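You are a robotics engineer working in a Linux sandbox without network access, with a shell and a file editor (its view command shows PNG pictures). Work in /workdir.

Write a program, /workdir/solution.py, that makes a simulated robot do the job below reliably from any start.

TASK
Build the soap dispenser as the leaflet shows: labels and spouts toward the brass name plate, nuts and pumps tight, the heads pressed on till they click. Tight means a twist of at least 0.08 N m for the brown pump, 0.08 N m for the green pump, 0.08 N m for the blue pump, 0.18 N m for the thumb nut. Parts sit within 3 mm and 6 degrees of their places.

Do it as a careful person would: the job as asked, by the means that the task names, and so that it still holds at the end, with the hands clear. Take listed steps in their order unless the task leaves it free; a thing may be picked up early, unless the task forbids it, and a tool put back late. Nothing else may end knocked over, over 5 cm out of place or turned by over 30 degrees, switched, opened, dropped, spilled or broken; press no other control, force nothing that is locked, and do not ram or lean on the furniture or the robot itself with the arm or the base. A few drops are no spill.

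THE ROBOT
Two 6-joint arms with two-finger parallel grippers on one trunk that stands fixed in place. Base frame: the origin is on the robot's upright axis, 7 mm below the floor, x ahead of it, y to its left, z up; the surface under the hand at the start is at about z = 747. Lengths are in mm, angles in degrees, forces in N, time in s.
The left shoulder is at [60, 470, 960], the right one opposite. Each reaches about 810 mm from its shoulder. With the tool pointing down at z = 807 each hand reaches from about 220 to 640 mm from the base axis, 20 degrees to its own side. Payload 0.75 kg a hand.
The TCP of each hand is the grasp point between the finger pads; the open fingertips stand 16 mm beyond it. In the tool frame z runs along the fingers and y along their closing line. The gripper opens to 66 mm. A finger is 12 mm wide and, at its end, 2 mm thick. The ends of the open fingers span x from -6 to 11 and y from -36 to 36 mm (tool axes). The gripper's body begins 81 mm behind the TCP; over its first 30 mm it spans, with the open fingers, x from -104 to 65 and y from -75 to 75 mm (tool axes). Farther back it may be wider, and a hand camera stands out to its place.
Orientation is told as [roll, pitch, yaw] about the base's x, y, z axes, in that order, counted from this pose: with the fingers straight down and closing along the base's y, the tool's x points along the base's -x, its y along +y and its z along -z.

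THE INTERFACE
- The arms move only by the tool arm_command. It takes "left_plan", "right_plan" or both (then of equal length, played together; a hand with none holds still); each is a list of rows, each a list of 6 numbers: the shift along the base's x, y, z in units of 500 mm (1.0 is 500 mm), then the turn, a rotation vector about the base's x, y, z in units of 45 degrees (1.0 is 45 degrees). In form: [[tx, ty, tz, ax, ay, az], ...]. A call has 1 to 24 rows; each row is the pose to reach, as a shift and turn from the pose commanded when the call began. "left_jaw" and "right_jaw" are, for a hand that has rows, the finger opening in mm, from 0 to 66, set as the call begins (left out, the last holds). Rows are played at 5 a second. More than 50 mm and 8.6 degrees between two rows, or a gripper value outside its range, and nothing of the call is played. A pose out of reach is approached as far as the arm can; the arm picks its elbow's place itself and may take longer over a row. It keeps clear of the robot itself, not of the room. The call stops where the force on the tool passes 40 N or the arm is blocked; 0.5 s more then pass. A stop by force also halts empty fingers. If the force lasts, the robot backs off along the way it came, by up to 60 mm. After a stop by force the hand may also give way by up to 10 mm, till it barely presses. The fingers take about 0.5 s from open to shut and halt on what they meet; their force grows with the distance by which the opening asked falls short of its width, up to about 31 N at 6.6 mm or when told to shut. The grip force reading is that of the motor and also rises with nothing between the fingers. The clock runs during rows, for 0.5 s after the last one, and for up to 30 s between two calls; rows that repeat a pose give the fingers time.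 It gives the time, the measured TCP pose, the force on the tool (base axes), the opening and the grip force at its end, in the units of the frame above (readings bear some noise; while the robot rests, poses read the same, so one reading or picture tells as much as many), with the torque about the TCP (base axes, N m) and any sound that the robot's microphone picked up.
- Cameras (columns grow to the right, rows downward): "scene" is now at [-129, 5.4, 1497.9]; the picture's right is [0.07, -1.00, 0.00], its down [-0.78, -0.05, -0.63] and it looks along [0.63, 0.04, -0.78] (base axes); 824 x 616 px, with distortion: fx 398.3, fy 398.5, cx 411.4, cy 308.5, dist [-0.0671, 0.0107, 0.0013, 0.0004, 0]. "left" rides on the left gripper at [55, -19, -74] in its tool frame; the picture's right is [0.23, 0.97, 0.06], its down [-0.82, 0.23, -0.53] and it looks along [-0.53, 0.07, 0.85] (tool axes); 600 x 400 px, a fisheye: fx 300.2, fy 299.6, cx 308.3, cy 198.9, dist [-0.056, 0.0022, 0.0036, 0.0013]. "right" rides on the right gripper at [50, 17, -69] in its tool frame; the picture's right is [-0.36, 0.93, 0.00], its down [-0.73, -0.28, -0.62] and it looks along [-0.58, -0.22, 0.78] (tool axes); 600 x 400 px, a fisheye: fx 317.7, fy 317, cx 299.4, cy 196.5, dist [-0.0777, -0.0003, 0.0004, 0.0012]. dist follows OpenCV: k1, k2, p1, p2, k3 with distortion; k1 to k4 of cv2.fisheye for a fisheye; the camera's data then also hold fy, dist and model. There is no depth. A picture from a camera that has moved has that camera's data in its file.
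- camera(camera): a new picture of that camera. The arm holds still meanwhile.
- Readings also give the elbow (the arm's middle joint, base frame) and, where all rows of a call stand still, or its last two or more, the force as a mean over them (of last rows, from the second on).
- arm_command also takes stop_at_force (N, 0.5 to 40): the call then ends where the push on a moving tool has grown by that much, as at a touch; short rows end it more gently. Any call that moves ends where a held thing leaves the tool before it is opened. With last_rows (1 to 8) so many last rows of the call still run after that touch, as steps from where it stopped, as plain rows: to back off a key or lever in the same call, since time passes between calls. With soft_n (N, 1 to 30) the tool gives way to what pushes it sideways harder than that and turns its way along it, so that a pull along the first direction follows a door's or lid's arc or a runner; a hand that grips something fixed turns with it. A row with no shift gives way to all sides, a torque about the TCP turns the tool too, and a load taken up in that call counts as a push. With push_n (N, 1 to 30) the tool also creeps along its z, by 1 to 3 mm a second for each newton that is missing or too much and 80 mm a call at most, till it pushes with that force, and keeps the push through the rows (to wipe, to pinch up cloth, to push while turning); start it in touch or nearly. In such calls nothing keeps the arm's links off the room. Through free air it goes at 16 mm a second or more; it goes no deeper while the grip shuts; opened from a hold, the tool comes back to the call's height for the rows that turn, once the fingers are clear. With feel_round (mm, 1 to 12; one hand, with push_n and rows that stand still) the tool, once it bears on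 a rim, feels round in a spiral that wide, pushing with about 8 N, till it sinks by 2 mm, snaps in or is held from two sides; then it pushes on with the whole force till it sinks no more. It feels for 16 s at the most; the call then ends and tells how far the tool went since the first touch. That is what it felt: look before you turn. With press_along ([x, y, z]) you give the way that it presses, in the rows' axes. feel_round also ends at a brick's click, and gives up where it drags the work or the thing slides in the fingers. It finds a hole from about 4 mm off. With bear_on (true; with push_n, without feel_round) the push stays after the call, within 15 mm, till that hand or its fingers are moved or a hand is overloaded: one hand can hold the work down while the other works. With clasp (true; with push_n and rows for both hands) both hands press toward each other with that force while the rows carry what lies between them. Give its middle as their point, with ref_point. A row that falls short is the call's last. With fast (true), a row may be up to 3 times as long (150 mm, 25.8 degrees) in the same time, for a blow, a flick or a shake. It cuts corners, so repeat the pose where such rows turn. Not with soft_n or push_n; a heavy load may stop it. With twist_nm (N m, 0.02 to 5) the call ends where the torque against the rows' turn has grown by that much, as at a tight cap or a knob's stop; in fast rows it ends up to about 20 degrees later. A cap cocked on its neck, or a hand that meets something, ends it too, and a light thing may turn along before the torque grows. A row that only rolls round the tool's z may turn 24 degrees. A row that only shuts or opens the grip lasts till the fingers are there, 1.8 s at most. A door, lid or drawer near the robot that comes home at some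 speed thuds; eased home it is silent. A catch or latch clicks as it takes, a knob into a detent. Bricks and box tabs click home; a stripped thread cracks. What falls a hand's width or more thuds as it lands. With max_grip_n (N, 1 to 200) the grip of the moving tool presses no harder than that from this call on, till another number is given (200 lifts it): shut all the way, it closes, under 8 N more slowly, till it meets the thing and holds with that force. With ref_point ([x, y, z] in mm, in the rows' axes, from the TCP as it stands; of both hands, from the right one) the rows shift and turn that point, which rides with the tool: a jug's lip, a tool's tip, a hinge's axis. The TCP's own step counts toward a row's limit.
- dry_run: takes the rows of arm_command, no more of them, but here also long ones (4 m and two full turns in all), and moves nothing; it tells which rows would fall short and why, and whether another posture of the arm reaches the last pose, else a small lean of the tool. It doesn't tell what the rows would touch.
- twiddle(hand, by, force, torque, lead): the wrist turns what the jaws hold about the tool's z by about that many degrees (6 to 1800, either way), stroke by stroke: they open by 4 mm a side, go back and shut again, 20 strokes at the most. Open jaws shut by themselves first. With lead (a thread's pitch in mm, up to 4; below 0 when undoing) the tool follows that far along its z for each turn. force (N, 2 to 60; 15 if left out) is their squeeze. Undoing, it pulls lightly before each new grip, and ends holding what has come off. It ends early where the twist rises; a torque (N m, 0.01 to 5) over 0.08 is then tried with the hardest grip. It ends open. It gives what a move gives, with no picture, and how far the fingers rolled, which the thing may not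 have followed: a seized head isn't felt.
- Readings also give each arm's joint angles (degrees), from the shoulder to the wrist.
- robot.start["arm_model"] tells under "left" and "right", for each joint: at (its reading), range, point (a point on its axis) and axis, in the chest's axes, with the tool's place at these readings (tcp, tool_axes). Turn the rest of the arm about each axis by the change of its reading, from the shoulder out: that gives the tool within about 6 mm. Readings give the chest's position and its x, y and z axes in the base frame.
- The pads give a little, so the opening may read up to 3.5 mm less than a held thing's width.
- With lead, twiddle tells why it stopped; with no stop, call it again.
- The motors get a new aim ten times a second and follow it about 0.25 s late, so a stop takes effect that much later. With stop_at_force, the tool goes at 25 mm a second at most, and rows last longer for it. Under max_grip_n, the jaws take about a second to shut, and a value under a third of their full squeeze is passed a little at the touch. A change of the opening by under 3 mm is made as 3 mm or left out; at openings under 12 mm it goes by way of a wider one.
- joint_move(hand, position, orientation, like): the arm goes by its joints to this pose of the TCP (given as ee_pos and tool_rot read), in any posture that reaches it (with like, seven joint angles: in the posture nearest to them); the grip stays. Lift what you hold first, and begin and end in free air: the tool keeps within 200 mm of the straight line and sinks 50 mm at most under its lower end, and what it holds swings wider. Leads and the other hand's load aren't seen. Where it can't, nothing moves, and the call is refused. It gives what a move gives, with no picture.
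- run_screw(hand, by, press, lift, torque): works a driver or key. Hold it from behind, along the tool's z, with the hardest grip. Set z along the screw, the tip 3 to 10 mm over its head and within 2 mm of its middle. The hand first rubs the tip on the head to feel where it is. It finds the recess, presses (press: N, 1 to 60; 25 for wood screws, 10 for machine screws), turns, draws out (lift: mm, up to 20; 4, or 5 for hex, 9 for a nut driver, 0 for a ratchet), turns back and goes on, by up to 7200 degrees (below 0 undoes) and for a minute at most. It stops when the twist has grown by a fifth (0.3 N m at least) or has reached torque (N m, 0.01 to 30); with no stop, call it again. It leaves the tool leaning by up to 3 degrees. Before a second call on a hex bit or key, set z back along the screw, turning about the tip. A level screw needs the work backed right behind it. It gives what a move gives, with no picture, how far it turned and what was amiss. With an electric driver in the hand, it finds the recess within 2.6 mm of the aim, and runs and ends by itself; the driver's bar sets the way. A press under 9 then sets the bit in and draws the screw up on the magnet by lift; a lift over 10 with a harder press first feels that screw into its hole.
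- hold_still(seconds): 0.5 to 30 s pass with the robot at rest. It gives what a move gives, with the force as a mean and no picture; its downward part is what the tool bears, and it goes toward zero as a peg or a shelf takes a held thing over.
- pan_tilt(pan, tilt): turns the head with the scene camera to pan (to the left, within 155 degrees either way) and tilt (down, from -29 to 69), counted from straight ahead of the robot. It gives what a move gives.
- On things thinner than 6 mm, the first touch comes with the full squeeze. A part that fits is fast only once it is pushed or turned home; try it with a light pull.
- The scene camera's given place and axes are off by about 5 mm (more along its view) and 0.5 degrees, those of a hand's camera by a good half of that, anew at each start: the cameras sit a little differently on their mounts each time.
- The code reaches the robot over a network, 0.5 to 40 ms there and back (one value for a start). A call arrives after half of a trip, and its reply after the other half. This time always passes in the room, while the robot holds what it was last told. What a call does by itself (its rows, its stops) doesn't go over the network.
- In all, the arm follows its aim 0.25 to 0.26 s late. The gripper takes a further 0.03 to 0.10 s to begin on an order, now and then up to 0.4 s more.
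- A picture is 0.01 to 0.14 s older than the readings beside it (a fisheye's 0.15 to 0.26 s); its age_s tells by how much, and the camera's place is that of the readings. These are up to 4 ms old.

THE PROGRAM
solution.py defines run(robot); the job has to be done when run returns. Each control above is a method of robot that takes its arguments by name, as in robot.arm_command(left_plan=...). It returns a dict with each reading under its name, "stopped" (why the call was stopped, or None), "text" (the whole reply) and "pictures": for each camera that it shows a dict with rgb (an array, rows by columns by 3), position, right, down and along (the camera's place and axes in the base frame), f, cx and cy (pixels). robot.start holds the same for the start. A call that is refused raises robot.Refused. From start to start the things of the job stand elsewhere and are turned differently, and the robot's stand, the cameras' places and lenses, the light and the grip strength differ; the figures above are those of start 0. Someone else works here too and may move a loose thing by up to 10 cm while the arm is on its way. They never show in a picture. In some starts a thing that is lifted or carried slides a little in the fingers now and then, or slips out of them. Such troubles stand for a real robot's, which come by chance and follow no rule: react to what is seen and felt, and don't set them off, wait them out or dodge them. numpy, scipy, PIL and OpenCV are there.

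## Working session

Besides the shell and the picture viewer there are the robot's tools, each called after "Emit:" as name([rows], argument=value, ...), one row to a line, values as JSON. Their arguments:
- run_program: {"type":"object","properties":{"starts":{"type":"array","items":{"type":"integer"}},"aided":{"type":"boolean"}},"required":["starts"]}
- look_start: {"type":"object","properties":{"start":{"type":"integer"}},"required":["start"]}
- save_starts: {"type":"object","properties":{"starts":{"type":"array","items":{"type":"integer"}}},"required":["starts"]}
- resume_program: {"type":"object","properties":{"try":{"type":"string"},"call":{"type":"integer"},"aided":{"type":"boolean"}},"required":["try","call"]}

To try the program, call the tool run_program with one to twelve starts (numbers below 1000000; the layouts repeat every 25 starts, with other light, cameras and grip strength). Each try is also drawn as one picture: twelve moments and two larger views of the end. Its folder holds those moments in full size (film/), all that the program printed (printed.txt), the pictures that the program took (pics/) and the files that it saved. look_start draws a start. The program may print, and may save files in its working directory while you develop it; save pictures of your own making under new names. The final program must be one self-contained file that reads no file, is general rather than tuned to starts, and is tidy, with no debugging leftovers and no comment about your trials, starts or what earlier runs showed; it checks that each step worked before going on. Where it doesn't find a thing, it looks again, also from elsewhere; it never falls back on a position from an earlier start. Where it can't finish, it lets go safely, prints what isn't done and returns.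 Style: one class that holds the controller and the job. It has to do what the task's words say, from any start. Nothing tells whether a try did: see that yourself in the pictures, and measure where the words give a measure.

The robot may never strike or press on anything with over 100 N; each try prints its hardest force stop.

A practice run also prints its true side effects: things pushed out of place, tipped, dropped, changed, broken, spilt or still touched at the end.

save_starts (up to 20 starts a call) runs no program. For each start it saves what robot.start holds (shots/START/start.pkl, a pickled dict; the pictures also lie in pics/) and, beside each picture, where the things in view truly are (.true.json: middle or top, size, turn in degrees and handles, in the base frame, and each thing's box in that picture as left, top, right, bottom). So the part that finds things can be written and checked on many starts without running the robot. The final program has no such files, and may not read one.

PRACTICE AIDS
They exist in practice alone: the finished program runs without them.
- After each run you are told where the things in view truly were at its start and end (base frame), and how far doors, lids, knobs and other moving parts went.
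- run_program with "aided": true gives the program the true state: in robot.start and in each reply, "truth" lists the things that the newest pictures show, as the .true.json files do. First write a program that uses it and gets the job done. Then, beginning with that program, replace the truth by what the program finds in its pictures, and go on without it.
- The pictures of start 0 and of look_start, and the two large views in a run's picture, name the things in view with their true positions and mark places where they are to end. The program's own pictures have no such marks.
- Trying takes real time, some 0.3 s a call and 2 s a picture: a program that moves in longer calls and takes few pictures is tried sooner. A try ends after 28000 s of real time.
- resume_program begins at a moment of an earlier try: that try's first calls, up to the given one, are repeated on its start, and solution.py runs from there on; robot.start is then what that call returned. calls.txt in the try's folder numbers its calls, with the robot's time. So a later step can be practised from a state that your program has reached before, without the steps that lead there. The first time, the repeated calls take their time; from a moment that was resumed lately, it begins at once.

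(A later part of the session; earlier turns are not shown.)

```bash
cd /workdir; ls; cat build.sh; wc -l src/*; cat src/10_geometry.py src/20_shapes.py
```

```text
build.sh
cams.py
crop.py
dev
main.py
mont.py
pics
runs
shots
solution.py
src
start0
tab.py
v
#!/bin/bash
cd /workdir && cat src/[0-9]*.py > main.py
  135 src/10_geometry.py
  201 src/20_shapes.py
  290 src/30_vision.py
  125 src/50_state.py
  167 src/55_seeing.py
  918 total
"""Builds the soap dispenser: bottles, lock bar, thumb nuts, pumps and heads.

The parts are found by colour and fitted by their edges. One Kalman filter holds their poses
together with the errors of the arms and cameras, and every picture refines it. Each part is
looked at before it is gripped, in the hand, and in its place.

Lengths are in mm and angles in degrees. A pose is a 4x4 matrix, a step is a shift and a
rotation vector. Most helpers also take stacks of them.
"""
from types import SimpleNamespace as Record

import cv2
import numpy as np
from scipy.spatial.transform import Rotation

X, Y, Z = np.eye(3)
ROOM = np.eye(4)
DOWN = np.diag([-1.0, 1.0, -1.0, 1.0])


# Geometry

def length(vector):
    return np.linalg.norm(vector, axis=-1)


def unit(vector):
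    return vector / np.maximum(length(vector), 1e-9)[..., None]


def shift(position):
    pose = np.tile(np.eye(4), np.shape(position)[:-1] + (1, 1))
    pose[..., :3, 3] = position
    return pose


def turn(axis, angle=1.0):
    vector = np.radians(axis * np.asarray(angle, float)[..., None])
    size = length(vector)[..., None, None]
    skew = np.cross(np.eye(3), unit(vector)[..., None, :])
    pose = shift(0 * vector)
    pose[..., :3, :3] += np.sin(size) * skew + (1 - np.cos(size)) * skew @ skew
    return pose


def invert(pose):
    return np.linalg.inv(pose)


def carry(pose, points):
    """Points of the pose's own frame, in the frame that holds the pose."""
    points = np.asarray(points, float)
    origin = pose[..., :3, 3] if points.ndim == 1 else pose[..., None, :3, 3]
    return points @ np.swapaxes(pose[..., :3, :3], -1, -2) + origin


def nudge(pose, step):
    step = np.asarray(step, float)
    moved = turn(step[..., 3:]) @ pose
    moved[..., :3, 3] = pose[..., :3, 3] + step[..., :3]
    return moved


def gap(goal, pose):
    """The step that nudges the pose to the goal."""
    rotation = Rotation.from_matrix(goal[:3, :3] @ pose[:3, :3].T)
    return np.r_[goal[:3, 3] - pose[:3, 3], rotation.as_rotvec(degrees=True)]


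def leverage(parent, pose, pivot):
    """Turns a step of a pose within its parent into a step about a pivot in the room."""
    axes = parent[:3, :3]
    matrix = np.kron(np.eye(2), axes)
    matrix[:3, 3:] = np.radians(np.cross(axes.T, pivot - carry(parent, pose[:3, 3]))).T
    return matrix


def heading(vector):
    return np.degrees(np.arctan2(vector[..., 1], vector[..., 0]))


def slant(vector):
    """Angle between a unit vector and straight up."""
    return np.degrees(np.arccos(np.clip(vector[..., 2], -1, 1)))


def grid(*axes):
    return np.stack(np.meshgrid(*axes, indexing="ij"), -1).reshape(-1, len(axes)).astype(float)


# Arm kinematics, in the shoulder's frame. The joints are waist, shoulder, elbow, forearm roll,
# wrist bend and wrist roll; with all of them at zero the arm points straight up.

UPPER_ARM, FOREARM, HAND = 305.9, 300.0, 199.7
LOWEST = np.array([-120, -50, 17, -165, 16, -165])
HIGHEST = np.array([120, 78, 148, 165, 119, 165])


def forward(joints):
    """Elbow, wrist centre and tool pose."""
    waist, shoulder, elbow, roll, bend, spin = np.moveaxis(joints, -1, 0)
    upper = turn(Z, waist) @ turn(Y, shoulder) @ shift(Z * UPPER_ARM)
    fore = upper @ turn(Y, elbow) @ shift(Z * FOREARM)
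    tool = fore @ turn(Z, roll) @ turn(Y, bend) @ turn(Z, spin) @ shift(Z * HAND)
    return upper[..., :3, 3], fore[..., :3, 3], tool


def inverse(tool):
    """Joints for a tool pose, with the elbow up and the wrist bent forward."""
    wrist = carry(tool, -Z * HAND)
    span = length(wrist)
    cosine = (span ** 2 - UPPER_ARM ** 2 - FOREARM ** 2) / (2 * UPPER_ARM * FOREARM)
    elbow = np.arccos(np.clip(cosine, -1, 1))
    inner = np.arctan2(FOREARM * np.sin(elbow), UPPER_ARM + FOREARM * np.cos(elbow))
    waist, elbow = heading(wrist), np.degrees(elbow)
    shoulder = slant(unit(wrist)) - np.degrees(inner)
    hand = turn(Y, -shoulder - elbow) @ turn(Z, -waist) @ tool
    along, back = hand[..., :3, 2], hand[..., 2, :3] * (-1, 1, 1)
    return np.stack([waist, shoulder, elbow, heading(along), slant(along), heading(back)], -1)


def headroom(joints):
    """How far the joints are from their limits; negative beyond them."""
    return np.minimum(joints - LOWEST, HIGHEST - joints).min(-1)


def friction(joints):
    """Half the dead band of each joint's drive, and how far the shoulder sags."""
    elbow, wrist, tool = forward(joints)
    outward = turn(Z, joints[0])[:3, 0]
    load = (7.35 * elbow + 7.75 * wrist + 3.5 * tool[:3, 3]) @ outward / 1000
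    band = np.array([0.1, 0.05 + 0.09 * abs(load), 0.35, 0.22, 0.25, 0.08])
    return 0.7 * band, np.array([0, 0.2 * load, 0, 0, 0, 0])


# Shapes. A shape has edge samples for fitting, skin samples for colour, and convex solids
# (rows of planes, negative inside) for hiding and for collisions.

SILHOUETTE, CREASE, OPENING, FLANK = range(4)
TABLE, LABEL, PALE, SLATE, BLACK, BRASS, WOOD, BROWN, GREEN, BLUE = range(10)
SIDES = 12


def shape(edges=(), skin=(), solids=()):
    return Record(edges=np.vstack([np.zeros((0, 15)), *edges]),
                  skin=np.vstack([np.zeros((0, 8)), *skin]),
                  solids=np.reshape(solids, (-1, SIDES + 2, 4)))


def join(*parts):
    return shape([part.edges for part in parts], [part.skin for part in parts],
                 np.concatenate([part.solids for part in parts]))


def moved(body, pose):
    edges, skin, rotation = body.edges.copy(), body.skin.copy(), pose[:3, :3].T
    edges[:, :12] = (edges[:, :12].reshape(-1, 3) @ rotation).reshape(-1, 12)
    skin[:, :6] = (skin[:, :6].reshape(-1, 3) @ rotation).reshape(-1, 6)
    edges[:, :3] += pose[:3, 3]
    skin[:, :3] += pose[:3, 3]
    return shape([edges], [skin], placed(body.solids, pose))


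def placed(solids, pose, grow=0.0):
    return solids @ invert(pose) - (0, 0, 0, grow)


def thinned(body, count):
    """The same shape with about that many samples of each sort."""
    def pick(samples):
        golden = np.arange(len(samples)) * 0.618034 % 1
        return samples[golden * len(samples) < count]
    return shape([pick(body.edges)], [pick(body.skin)], body.solids)


def rows(points, *columns):
    return np.hstack([points] + [np.ones((len(points), 1)) * np.reshape(column, (-1, width))
                                 for column, width in columns])


def spread(start, end, spacing):
    """Evenly spread values or points between two ends, and their true spacing."""
    start, end = np.asarray(start, float), np.asarray(end, float)
    size = np.linalg.norm(end - start)
    count = max(2, round(size / spacing))
    return np.linspace(start, end, 2 * count + 1)[1::2], size / count


def edge(start, end, face, other, radius=0, kind=CREASE):
    """A straight edge between two faces. A rounded one is given by its axis."""
    along = np.subtract(end, start)
    points, spacing = spread(start, end, 1.5 + length(along) / 40)
    return shape([rows(points, (unit(along), 3), (face, 3), (other, 3),
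                       ((radius, kind, spacing), 3))])


def circle(count):
    return turn(Z, spread(0, 360, 360 / count)[0])[:, :3, 0]


def rim(centre, radius, up=1, rounding=0, kind=SILHOUETTE):
    outward = circle(int(8 + 2 * radius))
    points = centre + outward * (radius - rounding) - Z * up * rounding
    return shape([rows(points, (np.cross(Z, outward), 3), (Z * up, 3), (outward, 3),
                       ((rounding, kind, 2 * np.pi * radius / len(points)), 3))])


def solid(normals, points):
    planes = np.c_[normals, -np.sum(np.multiply(normals, points), -1)]
    return shape(solids=np.resize(planes, (SIDES + 2, 4)))


def block(low, high, paint, rounding=0, kind=CREASE):
    ends = np.array([low, high], float)
    core = ends + [[rounding], [-rounding]]
    parts = [solid(np.r_[-np.eye(3), np.eye(3)],
                   np.repeat(ends + [[0.3 * rounding], [-0.3 * rounding]], 3, 0))]
    for axis in range(3):
        one, two = (axis + 1) % 3, (axis + 2) % 3
        for near, far in grid((0, 1), (0, 1)).astype(int):
            line = core.copy()
            line[:, one], line[:, two] = core[near, one], core[far, two]
            parts.append(edge(*line, np.eye(3)[one] * (2 * near - 1),
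                              np.eye(3)[two] * (2 * far - 1), rounding, kind))
        for side in (0, 1):
            ticks = [spread(*span, 3 + np.ptp(span) / 22)[0] for span in ends.T]
            ticks[axis] = [ends[side, axis]]
            points = grid(*ticks)
            area = np.ptp(ends[:, one]) * np.ptp(ends[:, two]) / len(points)
            parts.append(shape(skin=[rows(points, (np.eye(3)[axis] * (2 * side - 1), 3),
                                          ((area, paint), 2))]))
    return join(*parts)


def rod(x, low, high, radius, paint, rounding=0, kind=SILHOUETTE):
    """An upright cylinder on the x axis."""
    foot, top, outward = np.array([x, 0, low]), np.array([x, 0, high]), circle(SIDES)
    levels, spacing = spread(foot, top, 3 + (high - low) / 22)
    wall = (levels[:, None] + outward * radius).reshape(-1, 3)
    cap = np.vstack([outward * radius * 0.4, outward * radius * 0.8])
    skin = [rows(wall, (np.tile(outward, (len(levels), 1)), 3),
                 ((2 * np.pi * radius * spacing / SIDES, paint), 2))]
    skin += [rows(centre + cap, (Z * up, 3), ((np.pi * radius ** 2 / len(cap), paint), 2))
             for centre, up in ((foot, -1), (top, 1))]
    inset = 0.97 * radius - 0.3 * rounding
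    return join(shape(skin=skin),
                solid(np.r_[outward, [-Z, Z]],
                      np.r_[foot + outward * inset, [foot, top - 0.3 * rounding * Z]]),
                *[edge(foot, top - Z * rounding, X, Y, side * radius, FLANK) for side in (-1, 1)],
                rim(top, radius, 1, rounding, kind), rim(foot, radius, -1))


def repaint(body, low, high, paint):
    points = body.skin[:, :3]
    body.skin[np.all((points >= low) & (points <= high), -1), 7] = paint
    return body


def bare(body):
    return shape(skin=[body.skin], solids=body.solids)


def finger(side):
    """A wedge on its root, counted from its half of the opening."""
    tip = np.array([[-1.4, 0, 16], [8.6, 0, 16], [8.6, 1.7, 16], [-1.4, 1.7, 16]]) * (1, side, 1)
    root = np.c_[[-16.4, 16.9, 16.9, -16.4], side * np.repeat([4.14, 20.2], 2), [-26] * 4]
    faces = side * unit(np.cross(np.roll(tip, -1, 0) - tip, tip - root))
    low, high = sorted([side * 8, side * 33])
    parts = [solid(np.r_[faces, [Z, -Z]], np.r_[tip, [tip[0], root[0]]]),
             bare(block((-18, low, -75), (28, high, -27), BLACK))]
    for k, share in enumerate((1.6, 0.85, 0.85, 0.85)):
        end = tip[k] + (root[k] - tip[k]) * share
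        parts += [edge(tip[k], end, faces[k - 1], faces[k], kind=SILHOUETTE),
                  edge(tip[k], tip[(k + 1) % 4], faces[k], Z, kind=SILHOUETTE)]
    return join(*parts)


def make_base():
    body = block((-135, -39, 0), (135, 39, 35.5), SLATE)
    parts = [repaint(body, (-40, -40, 9), (40, -38, 26), BRASS)]
    for x in POCKETS:
        repaint(body, (x - 25, -25, 35), (x + 25, 25, 36), BLACK)
        for across, along in ((X, Y), (-X, Y), (Y, X), (-Y, X)):
            middle = X * x + Z * 35.5 + across * 25
            parts.append(edge(middle - along * 25, middle + along * 25, Z, -across, kind=OPENING))
    for x in POSTS:
        parts += [rod(x, 35.5, 107.5, 6.9, PALE), bare(rod(x, 107.5, 122, 3, PALE))]
    return join(*parts)


def make_bottle(paint):
    body = block((-23.1, -23.1, 0), (23.1, 23.1, 92.7), paint, 3, SILHOUETTE)
    return join(repaint(body, (-17, -24, 33), (17, -23, 82), LABEL),
                rod(0, 97, 122, 10.5, paint), rim(Z * 122, 8.4, kind=OPENING))


def make_bar():
    body = block((-132, -20, 0), (132, 20, 6), PALE, kind=SILHOUETTE)
    for x in POCKETS:
        body.skin = body.skin[length(body.skin[:, :2] - (x, 0)) > 14]
    return join(body, *[rim((x, 0, 6), 12.7, kind=OPENING) for x in POCKETS],
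                *[rim((x, 0, 6), 3.9, kind=OPENING) for x in POSTS])


def make_pump(paint):
    return join(rod(0, 0, 18, 16.1, paint, 1.7), rod(0, 18, 25, 7.5, paint),
                rod(0, 25, 35.5, 3.2, PALE, 1), rod(0, -14, 0, 5.6, PALE),
                rod(0, -97.5, -19, 2, PALE))


def make_head(paint):
    return join(rod(0, 0, 20, 12.2, paint, 2.1),
                block((-4, -35.8, 12.1), (4, -11.5, 19.1), paint, 1.5, SILHOUETTE))


def make_nut():
    return rod(0, 0, 16, 13.1, BRASS, 3.5)


def make_stand():
    parts = [block((-95, -24, 102.2), (95, 24, 110), WOOD)]
    for x in (-89, 89):
        parts += [block((x - 5.7, -24, 11), (x + 5.7, 24, 102.2), WOOD),
                  block((x - 14, -45, 0), (x + 14, 45, 11.3), WOOD)]
    return join(*parts, *[rim((x, 0, 110), 8.3, kind=OPENING) for x in (-60, 0, 60)])


def make_leaflet():
    board = moved(block((-210, 0, 0), (210, 2, 303), PALE, kind=SILHOUETTE), turn(X, -29.2))
    return join(board, shape(solids=block((-205, 140, 0), (205, 190, 230), PALE).solids))


POCKETS, POSTS = (-62, 0, 62), (-116, 116)
FINGERS = {side: finger(side) for side in (-1, 1)}
```

```bash
cd /workdir; cat src/30_vision.py
```

```text
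# Pictures

def camera_pose(picture):
    left, _, right = np.linalg.svd(np.c_[picture["right"], picture["down"], picture["along"]])
    pose = shift(picture["position"])
    pose[:3, :3] = left @ right
    return pose


def make_view(picture):
    return Record(image=cv2.GaussianBlur(picture["rgb"].astype(np.float32), (0, 0), 0.7),
                  focal=np.array([picture["f"], picture["fy"]]),
                  centre=np.array([picture["cx"], picture["cy"]]),
                  lens=np.array(picture["dist"], float), fisheye=picture["model"] == "fisheye",
                  pose=camera_pose(picture))


def project(view, points):
    local, k = carry(invert(view.pose), points), view.lens
    if view.fisheye:
        radius = np.maximum(length(local[..., :2]), 1e-9)
        angle = np.arctan2(radius, local[..., 2])
        bent = angle * np.polyval([*k[::-1], 1], np.minimum(angle ** 2, 2))
        return local[..., :2] * (bent / radius)[..., None] * view.focal + view.centre
    flat = local[..., :2] / np.maximum(local[..., 2:], 1)
    square = np.minimum(np.sum(flat ** 2, -1, keepdims=True), 2.5)
    bent = flat * (np.polyval([k[4], k[1], k[0], 1], square) + 2 * flat @ k[[[3], [2]]])
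    return (bent + square * k[[3, 2]]) * view.focal + view.centre


def rays(view, pixels):
    matrix = np.r_[np.c_[np.diag(view.focal), view.centre], [Z]]
    undistort = cv2.fisheye.undistortPoints if view.fisheye else cv2.undistortPoints
    flat = undistort(np.reshape(pixels, (-1, 1, 2)).astype(float), matrix, view.lens)[:, 0]
    return unit(np.c_[flat, np.ones(len(flat))]) @ view.pose[:3, :3].T


def inside(view, pixels):
    size = np.array(view.image.shape[1::-1])
    good = np.all((pixels > 3) & (pixels < size - 4), -1)
    return good & (length(pixels - size / 2) < 0.48 * size[0]) if view.fisheye else good


def sample(image, pixels):
    if not pixels.size:
        return np.zeros(pixels.shape[:-1] + image.shape[2:])
    where = pixels.reshape(-1, pixels.shape[-2], 2).astype(np.float32)
    values = cv2.remap(image, where, None, cv2.INTER_LINEAR)
    return values.reshape(pixels.shape[:-1] + image.shape[2:])


def cells(view, pixels):
    """Row and column of each pixel; those outside fall on the picture's blank border."""
    height, width = view.image.shape[:2]
    whole = np.clip(pixels + 0.5, 0, (width - 1, height - 1)).astype(int)
    return whole[..., 1], whole[..., 0]


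def hidden(solids, eye, points):
    """Which points a solid hides from the eye."""
    planes = solids.reshape(-1, 4).astype(np.float32)
    start = (planes[:, :3] @ eye + planes[:, 3]).astype(np.float32)
    end = points.astype(np.float32) @ planes[:, :3].T + planes[:, 3]
    crossing = start / np.where(start == end, 1e-9, start - end)
    enter = np.where(start > 0, np.where(end > 0, 2, crossing), 0)
    leave = np.where((start <= 0) & (end > 0), crossing, 1)
    size = (len(points), len(solids), SIDES + 2)
    return np.any(enter.reshape(size).max(-1) < leave.reshape(size).min(-1), -1)


def outline(edges, eye):
    """Where the edge samples lie as seen from the eye, and which of them show."""
    point, along, face, other = np.split(edges[:, :12], 4, 1)
    radius, kind = edges[:, 12], edges[:, 13]
    sight = unit(eye - point)
    one, two = np.sum(face * sight, -1), np.sum(other * sight, -1)
    outward = unit(np.cross(along, sight))
    sign = np.where(kind == FLANK, 1, np.sign(np.sum((face + other) * outward, -1)))
    shows = np.select([kind == SILHOUETTE, kind == CREASE, kind == OPENING],
                      [one * two < 0, np.maximum(one, two) > 0, one > 0.08], True)
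    return point + outward * (sign * radius)[..., None], shows


def visible(view, body, pose, screens):
    """The samples of a body that show in the picture, past the solids in front of it."""
    eye = carry(invert(pose), view.pose[:3, 3])
    solids = np.r_[placed(body.solids, pose, -0.6), screens]

    def clear(points, shows):
        points = carry(pose, points)
        shows &= inside(view, project(view, points))
        shows[shows] = ~hidden(solids, view.pose[:3, 3], points[shows])
        return shows

    return shape([body.edges[clear(*outline(body.edges, eye))]],
                 [body.skin[clear(body.skin[:, :3], footprint(body.skin, eye) > 0)]])


def footprint(skin, eye):
    """The solid angle of each skin sample. Glancing faces mirror the room and count less."""
    sight = eye - skin[:, :3]
    facing = np.sum(unit(sight) * skin[:, 3:6], -1)
    return skin[:, 6] * np.maximum(facing - 0.25, 0) / np.sum(sight ** 2, -1)


def trace(view, edges, pose):
    """Edge samples in the room and in the picture, with their normals and weights there."""
    points = carry(pose, outline(edges, carry(invert(pose), view.pose[:3, 3]))[0])
    pixels = project(view, points)
    along = project(view, points + edges[:, 3:6] @ pose[:3, :3].T * 0.1) - pixels
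    weight = np.minimum(length(along) * edges[:, 14] * 10 / 4, 1)
    return points, pixels, unit(along[:, ::-1] * (-1, 1)), weight


def match(view, pixels, normals, reach):
    """How far the picture's edges lie along the normals, and how sure each one is."""
    offsets = np.arange(-np.ceil(2.5 * reach) - 2, np.ceil(2.5 * reach) + 2.1, 0.5)
    colours = sample(view.image, pixels[:, None] + normals[:, None] * offsets[:, None])
    slope = length(colours[:, 2:] - colours[:, :-2])
    before, middle, after = slope[:, :-2], slope[:, 1:-1], slope[:, 2:]
    fine = 0.25 * (before - after) / np.minimum(before - 2 * middle + after, -1e-6)
    places = offsets[2:-2] + np.clip(fine, -0.5, 0.5)
    votes = ((middle > before) & (middle >= after)) * (middle ** 2 / (middle ** 2 + 50)) ** 2
    votes = votes * np.sqrt(middle / 20) * np.exp(-0.5 * (places / reach) ** 2)
    total = votes.sum(-1)
    return np.sum(votes * places, -1) / (total + 1e-9), total / (total + 0.15)


def slopes(view, points, pixels, normals, pivot):
    """How far each edge moves along its normal for a step of its body about the pivot."""
    moved = project(view, points + 0.1 * np.eye(3)[:, None]) - pixels
    gradient = np.sum(moved * normals, -1).T * 10
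    return np.c_[gradient, np.radians(np.cross(points - pivot, gradient))]


# Colour. A tint is the log of red over green, of blue over green and of the brightness, all
# against the table's, which takes out the light and the camera's cast. Each paint has a mean
# tint, a tolerance, and the paints that it can't be told from.

PAINTS = {
    TABLE: ((0, 0, -0.15), (0.025, 0.03, 0.25), [LABEL]),
    LABEL: ((-0.01, 0.06, -0.05), (0.04, 0.07, 0.2), [TABLE, PALE]),
    PALE: ((-0.035, 0.11, 0), (0.04, 0.07, 0.25), [LABEL]),
    SLATE: ((-0.08, 0.18, -0.85), (0.05, 0.08, 0.3), []),
    BLACK: ((-0.04, 0.14, -1.8), (0.06, 0.1, 0.35), [SLATE]),
    BRASS: ((0.14, -0.47, -0.55), (0.05, 0.13, 0.3), []),
    WOOD: ((0.19, -0.2, -0.65), (0.06, 0.09, 0.35), [BROWN]),
    BROWN: ((0.37, -0.27, -0.85), (0.11, 0.16, 0.35), [WOOD]),
    GREEN: ((-0.29, -0.15, -0.7), (0.11, 0.09, 0.35), []),
    BLUE: ((-0.34, 0.43, -0.7), (0.13, 0.12, 0.35), []),
}


def tints(colours):
    return np.log(colours + 4) @ np.float32([[1, 0, 1 / 3], [-1, -1, 1 / 3], [0, 1, 1 / 3]])


def appraise(view, table_tint):
    """Maps the evidence for each paint (-1 to 1) and for edges, by their doubled angle."""
    height, width = view.image.shape[:2]
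    valid = inside(view, grid(range(height), range(width))[:, ::-1]).reshape(height, width)
    tint = np.moveaxis(tints(view.image) - np.float32(table_tint), -1, 0).copy()
    distance = np.array([np.sqrt(sum(((channel - centre) / tolerance) ** 2
                                     for channel, centre, tolerance in zip(tint, *paint[:2])))
                         for paint in PAINTS.values()])
    view.paints = np.empty_like(distance)
    for paint, (_, _, akin) in PAINTS.items():
        rivals = [other for other in PAINTS if other != paint and other not in akin]
        nearest = np.minimum(distance[rivals].min(0), 5)
        view.paints[paint] = np.clip(nearest - distance[paint], -1, 1) * valid
    across, down = cv2.Sobel(view.image, -1, 1, 0) / 8, cv2.Sobel(view.image, -1, 0, 1) / 8
    power = np.sum(across ** 2 + down ** 2, -1) + 40
    grain = np.dstack([np.sum(down ** 2 - across ** 2, -1), -2 * np.sum(across * down, -1)])
    grain *= (valid / power)[..., None]
    view.grain = 0.6 * (cv2.GaussianBlur(grain, (0, 0), 0.8) + cv2.GaussianBlur(grain, (0, 0), 3))


def likeness(view, body, paint, poses):
    """How well the picture suits the body at each pose: in colour, border and edges."""
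    points, shows = outline(body.edges, carry(invert(poses), view.pose[:3, 3])[..., None, :])
    pixels = project(view, carry(poses, points))
    along = project(view, carry(poses, points + body.edges[:, 3:6])) - pixels
    span, (u, v) = shows * length(along) * body.edges[:, 14], np.moveaxis(unit(along), -1, 0)
    grain = view.grain[cells(view, pixels)]
    edges = grain[..., 0] * (u * u - v * v) + grain[..., 1] * 2 * u * v
    one, other = (view.paints[paint][cells(view, pixels + np.stack([-v, u], -1) * side)]
                  for side in (-2.5, 2.5))
    return (0.3 * colouring(view, body, poses)
            + np.sum(span * (0.5 * edges + 0.1 * abs(one - other)), -1) / (span.sum(-1) + 1e-9))


def colouring(view, body, poses):
    area = footprint(body.skin, carry(invert(poses), view.pose[:3, 3])[..., None, :])
    where = cells(view, project(view, carry(poses, body.skin[:, :3])))
    evidence = view.paints[(body.skin[:, 7].astype(int), *where)]
    return np.sum(area * evidence, -1) / (area.sum(-1) + 1e-12)


def climb(score, poses, jitter, random):
    """Improves the best of the poses by random steps, which the jitter matrix shapes."""
    scores = score(poses)
    for count, scale in zip((24, 16, 10, 6, 4, 3, 2, 2, 1), np.geomspace(1, 0.08, 9)):
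        poses = poses[np.argsort(-scores)[:count]]
        steps = random.normal(0, scale, (len(poses), 12 + 80 // count, 6)) @ jitter
        steps[:, 0] = 0
        trials = nudge(poses[:, None], steps)
        scores = score(trials)
        poses, scores = trials[np.arange(len(poses)), scores.argmax(1)], scores.max(1)
    return poses[0]


def edge_pull(view, edges, pose, reach):
    """What the edges tell about a step of their body, allowing for the model's own errors."""
    points, pixels, normals, weight = trace(view, edges, pose)
    offsets, sure = match(view, pixels, normals, reach)
    rates = slopes(view, points, pixels, normals, pose[:3, 3])
    weighted = rates.T * weight * sure / (0.6 * reach) ** 2
    sight = points.mean(0) - view.pose[:3, 3]
    size = 2 * length(points - points.mean(0)).mean() + 1
    errors = np.diag(np.repeat([0.1 + length(sight) / 1000, 10 / size], 3) ** 2)
    errors[:3, :3] += np.outer(sight, sight) * (0.5 * length(sight) / view.focal[0] / size) ** 2
    lever = leverage(ROOM, shift(points.mean(0)), pose[:3, 3])
    damping = np.linalg.inv(np.eye(6) + weighted @ rates @ lever @ errors @ lever.T)
    return damping @ weighted @ rates, damping @ weighted @ offsets


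def fit_edges(view, body, pose, expected, doubt, screens):
    """Draws a pose onto the picture's edges, held loosely to the expected one."""
    part = visible(view, body, pose, screens)
    if trace(view, part.edges, pose)[3].sum() > 5:
        for reach in (2.5, 2, 1.5, 1.2, 1, 1, 1):
            weights, force = edge_pull(view, part.edges, pose, reach)
            pose = nudge(pose, np.linalg.solve(np.eye(6) + doubt @ weights,
                                               doubt @ force + gap(expected, pose)))
        part = visible(view, body, pose, screens)
    return Record(pose=pose, part=part, fit=agreement(view, part, pose),
                  share=share(view, part, body, pose))


def agreement(view, body, pose):
    """Near 1 where the visible samples find both their colour and their edges."""
    _, pixels, normals, weight = trace(view, body.edges, pose)
    if weight.sum() < 5:
        return 0
    across = np.c_[normals[:, 1] ** 2 - normals[:, 0] ** 2, -2 * normals.prod(-1)]
    aligned = np.sum(unit(view.grain[cells(view, pixels)]) * across, -1) > 0.5
    edges = np.average(match(view, pixels, normals, 0.8)[1] * aligned, weights=weight)
    return edges * np.clip(0.6 + colouring(view, body, pose), 0, 1)


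def share(view, part, whole, pose):
    """How much of the side that faces the camera is in sight."""
    eye = carry(invert(pose), view.pose[:3, 3])
    return footprint(part.skin, eye).sum() / footprint(whole.skin, eye).sum()


def marking(view, body, pose, screens):
    """Pixels that speak for the label or name plate at this pose, less those against it."""
    mark = shape(skin=[body.skin[np.isin(body.skin[:, 7], (LABEL, BRASS))]], solids=body.solids)
    mark = visible(view, mark, pose, screens)
    area = footprint(mark.skin, carry(invert(pose), view.pose[:3, 3])).sum()
    return area * view.focal.prod() * colouring(view, mark, pose)


def blank(view, bodies):
    """A copy of the view without the colour that these bodies account for."""
    mask = np.zeros(view.image.shape[:2], np.uint8)
    for body, pose, paint in bodies:
        skin = body.skin[body.skin[:, 7] == paint]
        points = carry(pose, skin[:, :3])
        radii = 1.5 + 0.7 * np.sqrt(skin[:, 6]) * view.focal[0] / length(points - view.pose[:3, 3])
        for pixel, radius in zip(project(view, points).clip(-99, 9999).round(), radii):
            cv2.circle(mask, pixel.astype(int), int(radius), 1, -1)
    return Record(**{**vars(view), "paints": np.where(mask, np.minimum(view.paints, 0),
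                                                      view.paints)})


def guesses(view, body, paint, rests, random, count=4000):
    """Resting poses that each put some of the body's paint on a pixel of that paint."""
    pixels = np.argwhere(view.paints[paint] > 0.5)[:, ::-1]
    if len(pixels) < 12:
        return np.zeros((0, 4, 4))
    sight = rays(view, random.choice(pixels, count))
    poses = turn(Z, random.uniform(0, 360, count)) @ random.choice(rests, count)
    spots = random.choice(body.skin[body.skin[:, 7] == paint, :3], count)
    spots = carry(poses, spots[:, None])[:, 0] - view.pose[:3, 3]
    distance = spots[:, 2] / np.minimum(sight[:, 2], -1e-3)
    return shift(sight * distance[:, None] - spots) @ poses
```

```bash
cd /workdir; cat src/50_state.py src/55_seeing.py
```

```text
COLOURS = dict(brown=BROWN, green=GREEN, blue=BLUE)
SLACK = np.array([0.8, 0.8, 0.8, 0.15, 0.15, 0.15])
AREA = np.array([[180, -760], [840, 680]])
GOOD_FIT, POOR_FIT = 0.5, 0.3


def in_area(poses):
    return np.all((poses[..., :2, 3] > AREA[0]) & (poses[..., :2, 3] < AREA[1]), -1)


class Dispenser:
    """The controller and the job."""

    def __init__(self, robot):
        self.robot, self.reading = robot, robot.start
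        self.random = np.random.default_rng(0)
        self.covariance, self.frames, self.things = np.zeros((0, 0)), [], []
        self.table = self.add_frame(shift(Z * 741), (0, 0, 10, 0, 0, 0))
        self.scene = self.add_frame(ROOM, (5, 5, 8, 0.5, 0.5, 0.5), tint=None)
        self.arms = [self.add_arm(name) for name in ("left", "right")]
        top = self.arms[0].shoulder[2, 3] - 127
        self.deck = block((-400, -620, 500), (178, 620, top), BLACK).solids
        lying = turn(Y, 90)
        self.leaflet = self.add_thing("leaflet", make_leaflet(), PALE)
        self.base = self.add_thing("base", make_base(), SLATE, symmetry=2)
        self.stand = self.add_thing("pump stand", make_stand(), WOOD)
        self.bar = self.add_thing("lock bar", make_bar(), PALE,
                                  [shift(Z * 14), ROOM], symmetry=2)
        self.bottles = [self.add_thing(f"{name} bottle", make_bottle(paint), paint,
                                       [ROOM, shift(Z * 23.1) @ lying], symmetry=4)
                        for name, paint in COLOURS.items()]
        self.pumps = [self.add_thing(f"{name} pump", make_pump(paint), paint,
                                     [shift(Z * 16.1) @ lying])
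                      for name, paint in COLOURS.items()]
        self.heads = [self.add_thing(f"{name} head", make_head(paint), paint)
                      for name, paint in COLOURS.items()]
        self.nuts = [self.add_thing(f"{name} nut", make_nut(), BRASS)
                     for name in ("first", "second")]

    # What is known, and how well

    def add_slot(self, sigma):
        slot = len(self.covariance) + np.arange(6)
        self.covariance = np.pad(self.covariance, (0, 6))
        self.covariance[slot, slot] = np.square(sigma)
        return slot

    def add_frame(self, pose, sigma, **more):
        self.frames.append(Record(pose=pose, slot=self.add_slot(sigma), **more))
        return self.frames[-1]

    def add_arm(self, name):
        shoulder = shift(np.add(self.reading["chest position"],
                                self.reading["arm_model"][name]["point"][1]))
        mount = invert(self.read_tool(name)) @ camera_pose(self.reading["pictures"][name])
        arm = Record(name=name, shoulder=shoulder, lag=np.zeros(6), load=None, bias=np.zeros(6),
                     slot=self.add_slot((1, 0.7, 0.8, 2.5, 2.5, 2.5)),
                     root=self.add_frame(shoulder, (5, 5, 2.5, 0.3, 0.3, 0)),
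                     slack=self.add_frame(ROOM, SLACK),
                     camera=self.add_frame(mount, (2.5, 2.5, 3, 0.35, 0.35, 0.35), tint=None))
        arm.joints = inverse(invert(shoulder) @ self.read_tool(name))
        arm.fingers = self.add_frame(ROOM, np.zeros(6), name=name, paint=BLACK, hand=arm)
        return arm

    def add_thing(self, name, body, paint, rests=(ROOM,), symmetry=1):
        self.things.append(self.add_frame(
            ROOM, np.zeros(6), name=name, kind=name.split()[-1], shape=body, paint=paint,
            rests=np.array(rests), votes=np.zeros(symmetry), found=False, hand=None, seat=None,
            fit=0, doubted=False))
        return self.things[-1]

    def read_tool(self, name):
        pose = shift(self.reading[f"{name}_ee_pos"])
        angles = self.reading[f"{name}_tool_rot"]
        pose[:3, :3] = Rotation.from_euler("xyz", angles, degrees=True).as_matrix()
        return pose @ DOWN

    def opening(self, arm):
        return self.reading[f"{arm.name}_opening"]

    def tool(self, arm):
        """Where the tool truly is."""
        return arm.root.pose @ forward(arm.joints + arm.bias)[2] @ arm.slack.pose

    def parent(self, thing):
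        return self.tool(thing.hand) if thing.hand else ROOM

    def pose(self, thing):
        return self.parent(thing) @ thing.pose

    def known(self):
        return [thing for thing in self.things if thing.found]

    def loosen(self, frame, sigma):
        self.covariance[frame.slot, frame.slot] += np.square(sigma)

    def assume(self, thing, pose, sigma, hand=None, under=None):
        """Starts the estimate of a thing afresh: in a hand, or on what is under it."""
        thing.pose, thing.hand, thing.found, thing.doubted = pose, hand, True, False
        link = np.eye(len(self.covariance))
        link[thing.slot] = 0
        if under:
            link[np.ix_(thing.slot, under.slot)] = leverage(ROOM, under.pose, pose[:3, 3])
        self.covariance = link @ self.covariance @ link.T
        self.loosen(thing, sigma)

    def correct(self, step):
        for frame in self.frames:
            frame.pose = nudge(frame.pose, step[frame.slot])
        for arm in self.arms:
            arm.bias = arm.bias + step[arm.slot]

    def call(self, control, **arguments):
        """Runs a control. An arm's small unmodelled errors change as it travels."""
        self.reading = getattr(self.robot, control)(**arguments)
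        for arm in self.arms:
            joints = inverse(invert(arm.shoulder) @ self.read_tool(arm.name))
            kept = np.exp(-length(joints - arm.joints) / 60)
            arm.joints, slot = joints, arm.slack.slot
            arm.slack.pose = nudge(ROOM, gap(arm.slack.pose, ROOM) * kept)
            self.covariance[slot] *= kept
            self.covariance[:, slot] *= kept
            self.loosen(arm.slack, SLACK * np.sqrt(1 - kept ** 2))
        return self.reading

    # Seeing

    def snap(self, arm):
        """A new picture from an arm's camera, or from the scene camera if there is no arm."""
        name = arm.name if arm else "scene"
        view = make_view(self.robot.camera(camera=name)["pictures"][name])
        view.arm, view.given = arm, view.pose
        self.aim(view)
        self.screen(view)
        camera = arm.camera if arm else self.scene
        spots = grid(range(230, 720, 14), range(-520, 520, 14), [self.table.pose[2, 3]])
        spots = spots[inside(view, project(view, spots))]
        spots = spots[~hidden(self.screens(view), view.pose[:3, 3], spots)]
        if len(spots) > 40 or camera.tint is None:
            tint = tints(sample(view.image, project(view, spots)))
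            camera.tint = np.median(tint[tint[:, 2] >= np.percentile(tint[:, 2], 40)], 0)
        appraise(view, camera.tint)
        return view

    def aim(self, view):
        arm = view.arm
        view.pose = self.tool(arm) @ arm.camera.pose if arm else view.given @ self.scene.pose

    def screen(self, view):
        for arm in self.arms:
            arm.fingers.shape = join(*[moved(body, shift(Y * side * self.opening(arm) / 2))
                                       for side, body in FINGERS.items()])
        view.solids = {thing.name: placed(thing.shape.solids, self.pose(thing), 0.7)
                       for thing in self.known() + [arm.fingers for arm in self.arms]}
        view.solids["deck"] = self.deck

    def screens(self, view, thing=None):
        return np.concatenate([solids for name, solids in view.solids.items()
                               if not thing or name != thing.name])

    def sensitivity(self, view, thing):
        """The step of a thing against the camera, for each error in the estimate."""
        matrix, arm, pivot = np.zeros((6, len(self.covariance))), view.arm, self.pose(thing)[:3, 3]
        matrix[:, thing.slot] = leverage(self.parent(thing), thing.pose, pivot)
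        if not arm:
            matrix[:, self.scene.slot] = -leverage(view.given, self.scene.pose, pivot)
            return matrix
        tool = self.tool(arm)
        matrix[:, arm.camera.slot] = -leverage(tool, arm.camera.pose, pivot)
        if not thing.hand:
            bent = forward(arm.joints + arm.bias + 0.01 * np.eye(7, 6))[2]
            steps = np.array([gap(pose, bent[6]) for pose in bent[:6]]).T / 0.01
            matrix[:, arm.slot] = -leverage(arm.root.pose, bent[6], pivot) @ steps
            matrix[:, arm.root.slot] = -leverage(ROOM, arm.root.pose, pivot)
            matrix[:, arm.slack.slot] = -leverage(tool, arm.slack.pose, pivot)
        return matrix

    def look(self, arm=None):
        """Takes a picture, follows the known things in it and seeks those that are missing."""
        view = self.snap(arm)
        if arm and not arm.load and self.opening(arm) > 15:
            self.follow(view, arm.fingers)
        sizes = {}
        for thing in self.known():
            thing.fit = 0
            if thing.hand in (None, arm):
                part = visible(view, thing.shape, self.pose(thing), self.screens(view, thing))
                sizes[thing.name] = trace(view, part.edges, self.pose(thing))[3].sum()
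        for thing in sorted(self.known(), key=lambda thing: -sizes.get(thing.name, 0)):
            if sizes.get(thing.name, 0) > 8:
                self.judge(view, thing, self.follow(view, thing))
        for thing in self.things:
            if not thing.hand and not thing.seat and (thing.doubted or not thing.found):
                self.seek(view, thing)
        return view

    def follow(self, view, thing):
        """Fits a thing near where it is expected. A good fit goes into the estimate."""
        pose, screens = self.pose(thing), self.screens(view, thing)
        matrix = self.sensitivity(view, thing)
        doubt = matrix @ self.covariance @ matrix.T + 0.4 ** 2 * np.eye(6)
        sighting = fit_edges(view, thing.shape, pose, pose, doubt, screens)
        spread = np.sqrt(np.trace(doubt[:3, :3])) / length(pose[:3, 3] - view.pose[:3, 3])
        if len(sighting.part.edges) and (sighting.fit < 0.65 or spread * view.focal[0] > 6):
            doubt += np.diag([2.5, 2.5, 1, 1, 1, 3]) ** 2
            jitter, part = np.linalg.cholesky(doubt).T, thinned(sighting.part, 120)
            seeds = nudge(pose, self.random.normal(0, 1.2, (400, 6)) @ jitter)
            best = climb(lambda poses: likeness(view, part, thing.paint, poses), seeds,
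                         jitter / 2, self.random)
            other = fit_edges(view, thing.shape, best, pose, doubt, screens)
            if other.fit > sighting.fit + 0.05:
                sighting = other
        sighting.fit *= sighting.share > 0.2 or thing.hand is not None
        if sighting.fit > GOOD_FIT:
            self.absorb(view, thing, sighting)
        elif np.trace(doubt[:3, :3]) > 12 ** 2:
            sighting.share = 0
        return sighting

    def absorb(self, view, thing, sighting):
        """The filter's update. A thing that is far from where it should be has been moved."""
        weights, force = edge_pull(view, sighting.part.edges, sighting.pose, 1)
        relative, offset = invert(view.pose) @ sighting.pose, np.zeros(len(self.covariance))
        for _ in range(4):
            matrix = self.sensitivity(view, thing)
            miss = gap(view.pose @ relative, self.pose(thing)) + matrix @ offset
            doubt = matrix @ self.covariance @ matrix.T
            damping = np.linalg.inv(np.eye(6) + weights @ doubt)
            pull = damping @ (force + weights @ miss)
            if not offset.any() and pull @ doubt @ pull > 20 and thing.paint != BLACK:
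                self.note("jump", thing, sighting.pose, pull @ doubt @ pull, *miss)
                self.loosen(thing, np.kron(np.eye(2), abs(self.parent(thing)[:3, :3].T))
                            @ abs(miss) * 2)
                continue
            step = self.covariance @ matrix.T @ pull
            self.correct(step - offset)
            self.aim(view)
            offset = step
        link = matrix @ self.covariance
        self.covariance -= link.T @ (damping @ weights + weights @ damping.T) / 2 @ link
        self.screen(view)

    def judge(self, view, thing, sighting):
        """Notes how well a thing suits the picture, and which way its label or plate faces."""
        thing.fit = sighting.fit
        if thing.fit < POOR_FIT and sighting.share > 0.6:
            thing.doubted = True
        if thing.fit > GOOD_FIT:
            thing.doubted = False
            turns = turn(Z, np.arange(len(thing.votes)) * 360 / len(thing.votes))
            thing.votes += [marking(view, thing.shape, self.pose(thing) @ spin,
                                    self.screens(view, thing)) for spin in turns]
            best = thing.votes.argmax()
            thing.pose, thing.votes = thing.pose @ turns[best], np.roll(thing.votes, -best)

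    def seek(self, view, thing):
        """Searches the table in the picture for a thing."""
        others = [other for other in self.known() if other is not thing and not other.doubted]
        blanked = blank(view, [(other.shape, self.pose(other), other.paint) for other in others
                               if other.paint in (thing.paint, *PAINTS[thing.paint][2])])
        screens = np.concatenate([self.deck] + [view.solids[other.name] for other in others])
        middle = thing.shape.skin[thing.shape.skin[:, 7] == thing.paint, :3].mean(0)
        size = length(thing.shape.skin[:, :3] - middle).mean()
        jitter = np.diag([2 + size / 10, 2 + size / 10, 0, 0, 0, min(500 / size, 30)])
        coarse = moved(thinned(thing.shape, 130), shift(-middle))
        rests = self.table.pose @ (thing.rests if thing.found else thing.rests[:1])
        seeds = guesses(blanked, thing.shape, thing.paint, rests, self.random) @ shift(middle)
        seeds = seeds[in_area(seeds)]
        seeds = seeds[~hidden(screens, view.pose[:3, 3], seeds[:, :3, 3])][:1500]
        sightings = []
        while len(seeds) > 20 and len(sightings) < 3:
            pose = climb(lambda poses: likeness(blanked, coarse, thing.paint, poses) * in_area(poses),
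                         seeds, jitter, self.random)
            seeds = seeds[length(seeds[:, :3, 3] - pose[:3, 3]) > 20 + size]
            pose = pose @ shift(-middle)
            sighting = fit_edges(blanked, thing.shape, pose, pose, np.diag([5, 5, 3, 1, 1, 5]) ** 2,
                                 self.screens(view, thing))
            sighting.start, sighting.fit = pose, sighting.fit * min(0.5 + sighting.share, 1)
            self.note("seek", thing, pose, sighting.fit, sighting.share)
            sightings.append(sighting)
            if sighting.fit > 0.7:
                break
        best = max(sightings, key=lambda sighting: sighting.fit, default=None)
        if best and best.fit > GOOD_FIT and best.share > 0.4:
            self.assume(thing, best.start, (30, 30, 0.3, 0.2, 0.2, 15), under=self.table)
            thing.votes[:] = 0
            self.absorb(view, thing, best)
            self.judge(view, thing, best)

    def note(self, *what):
        pass
```

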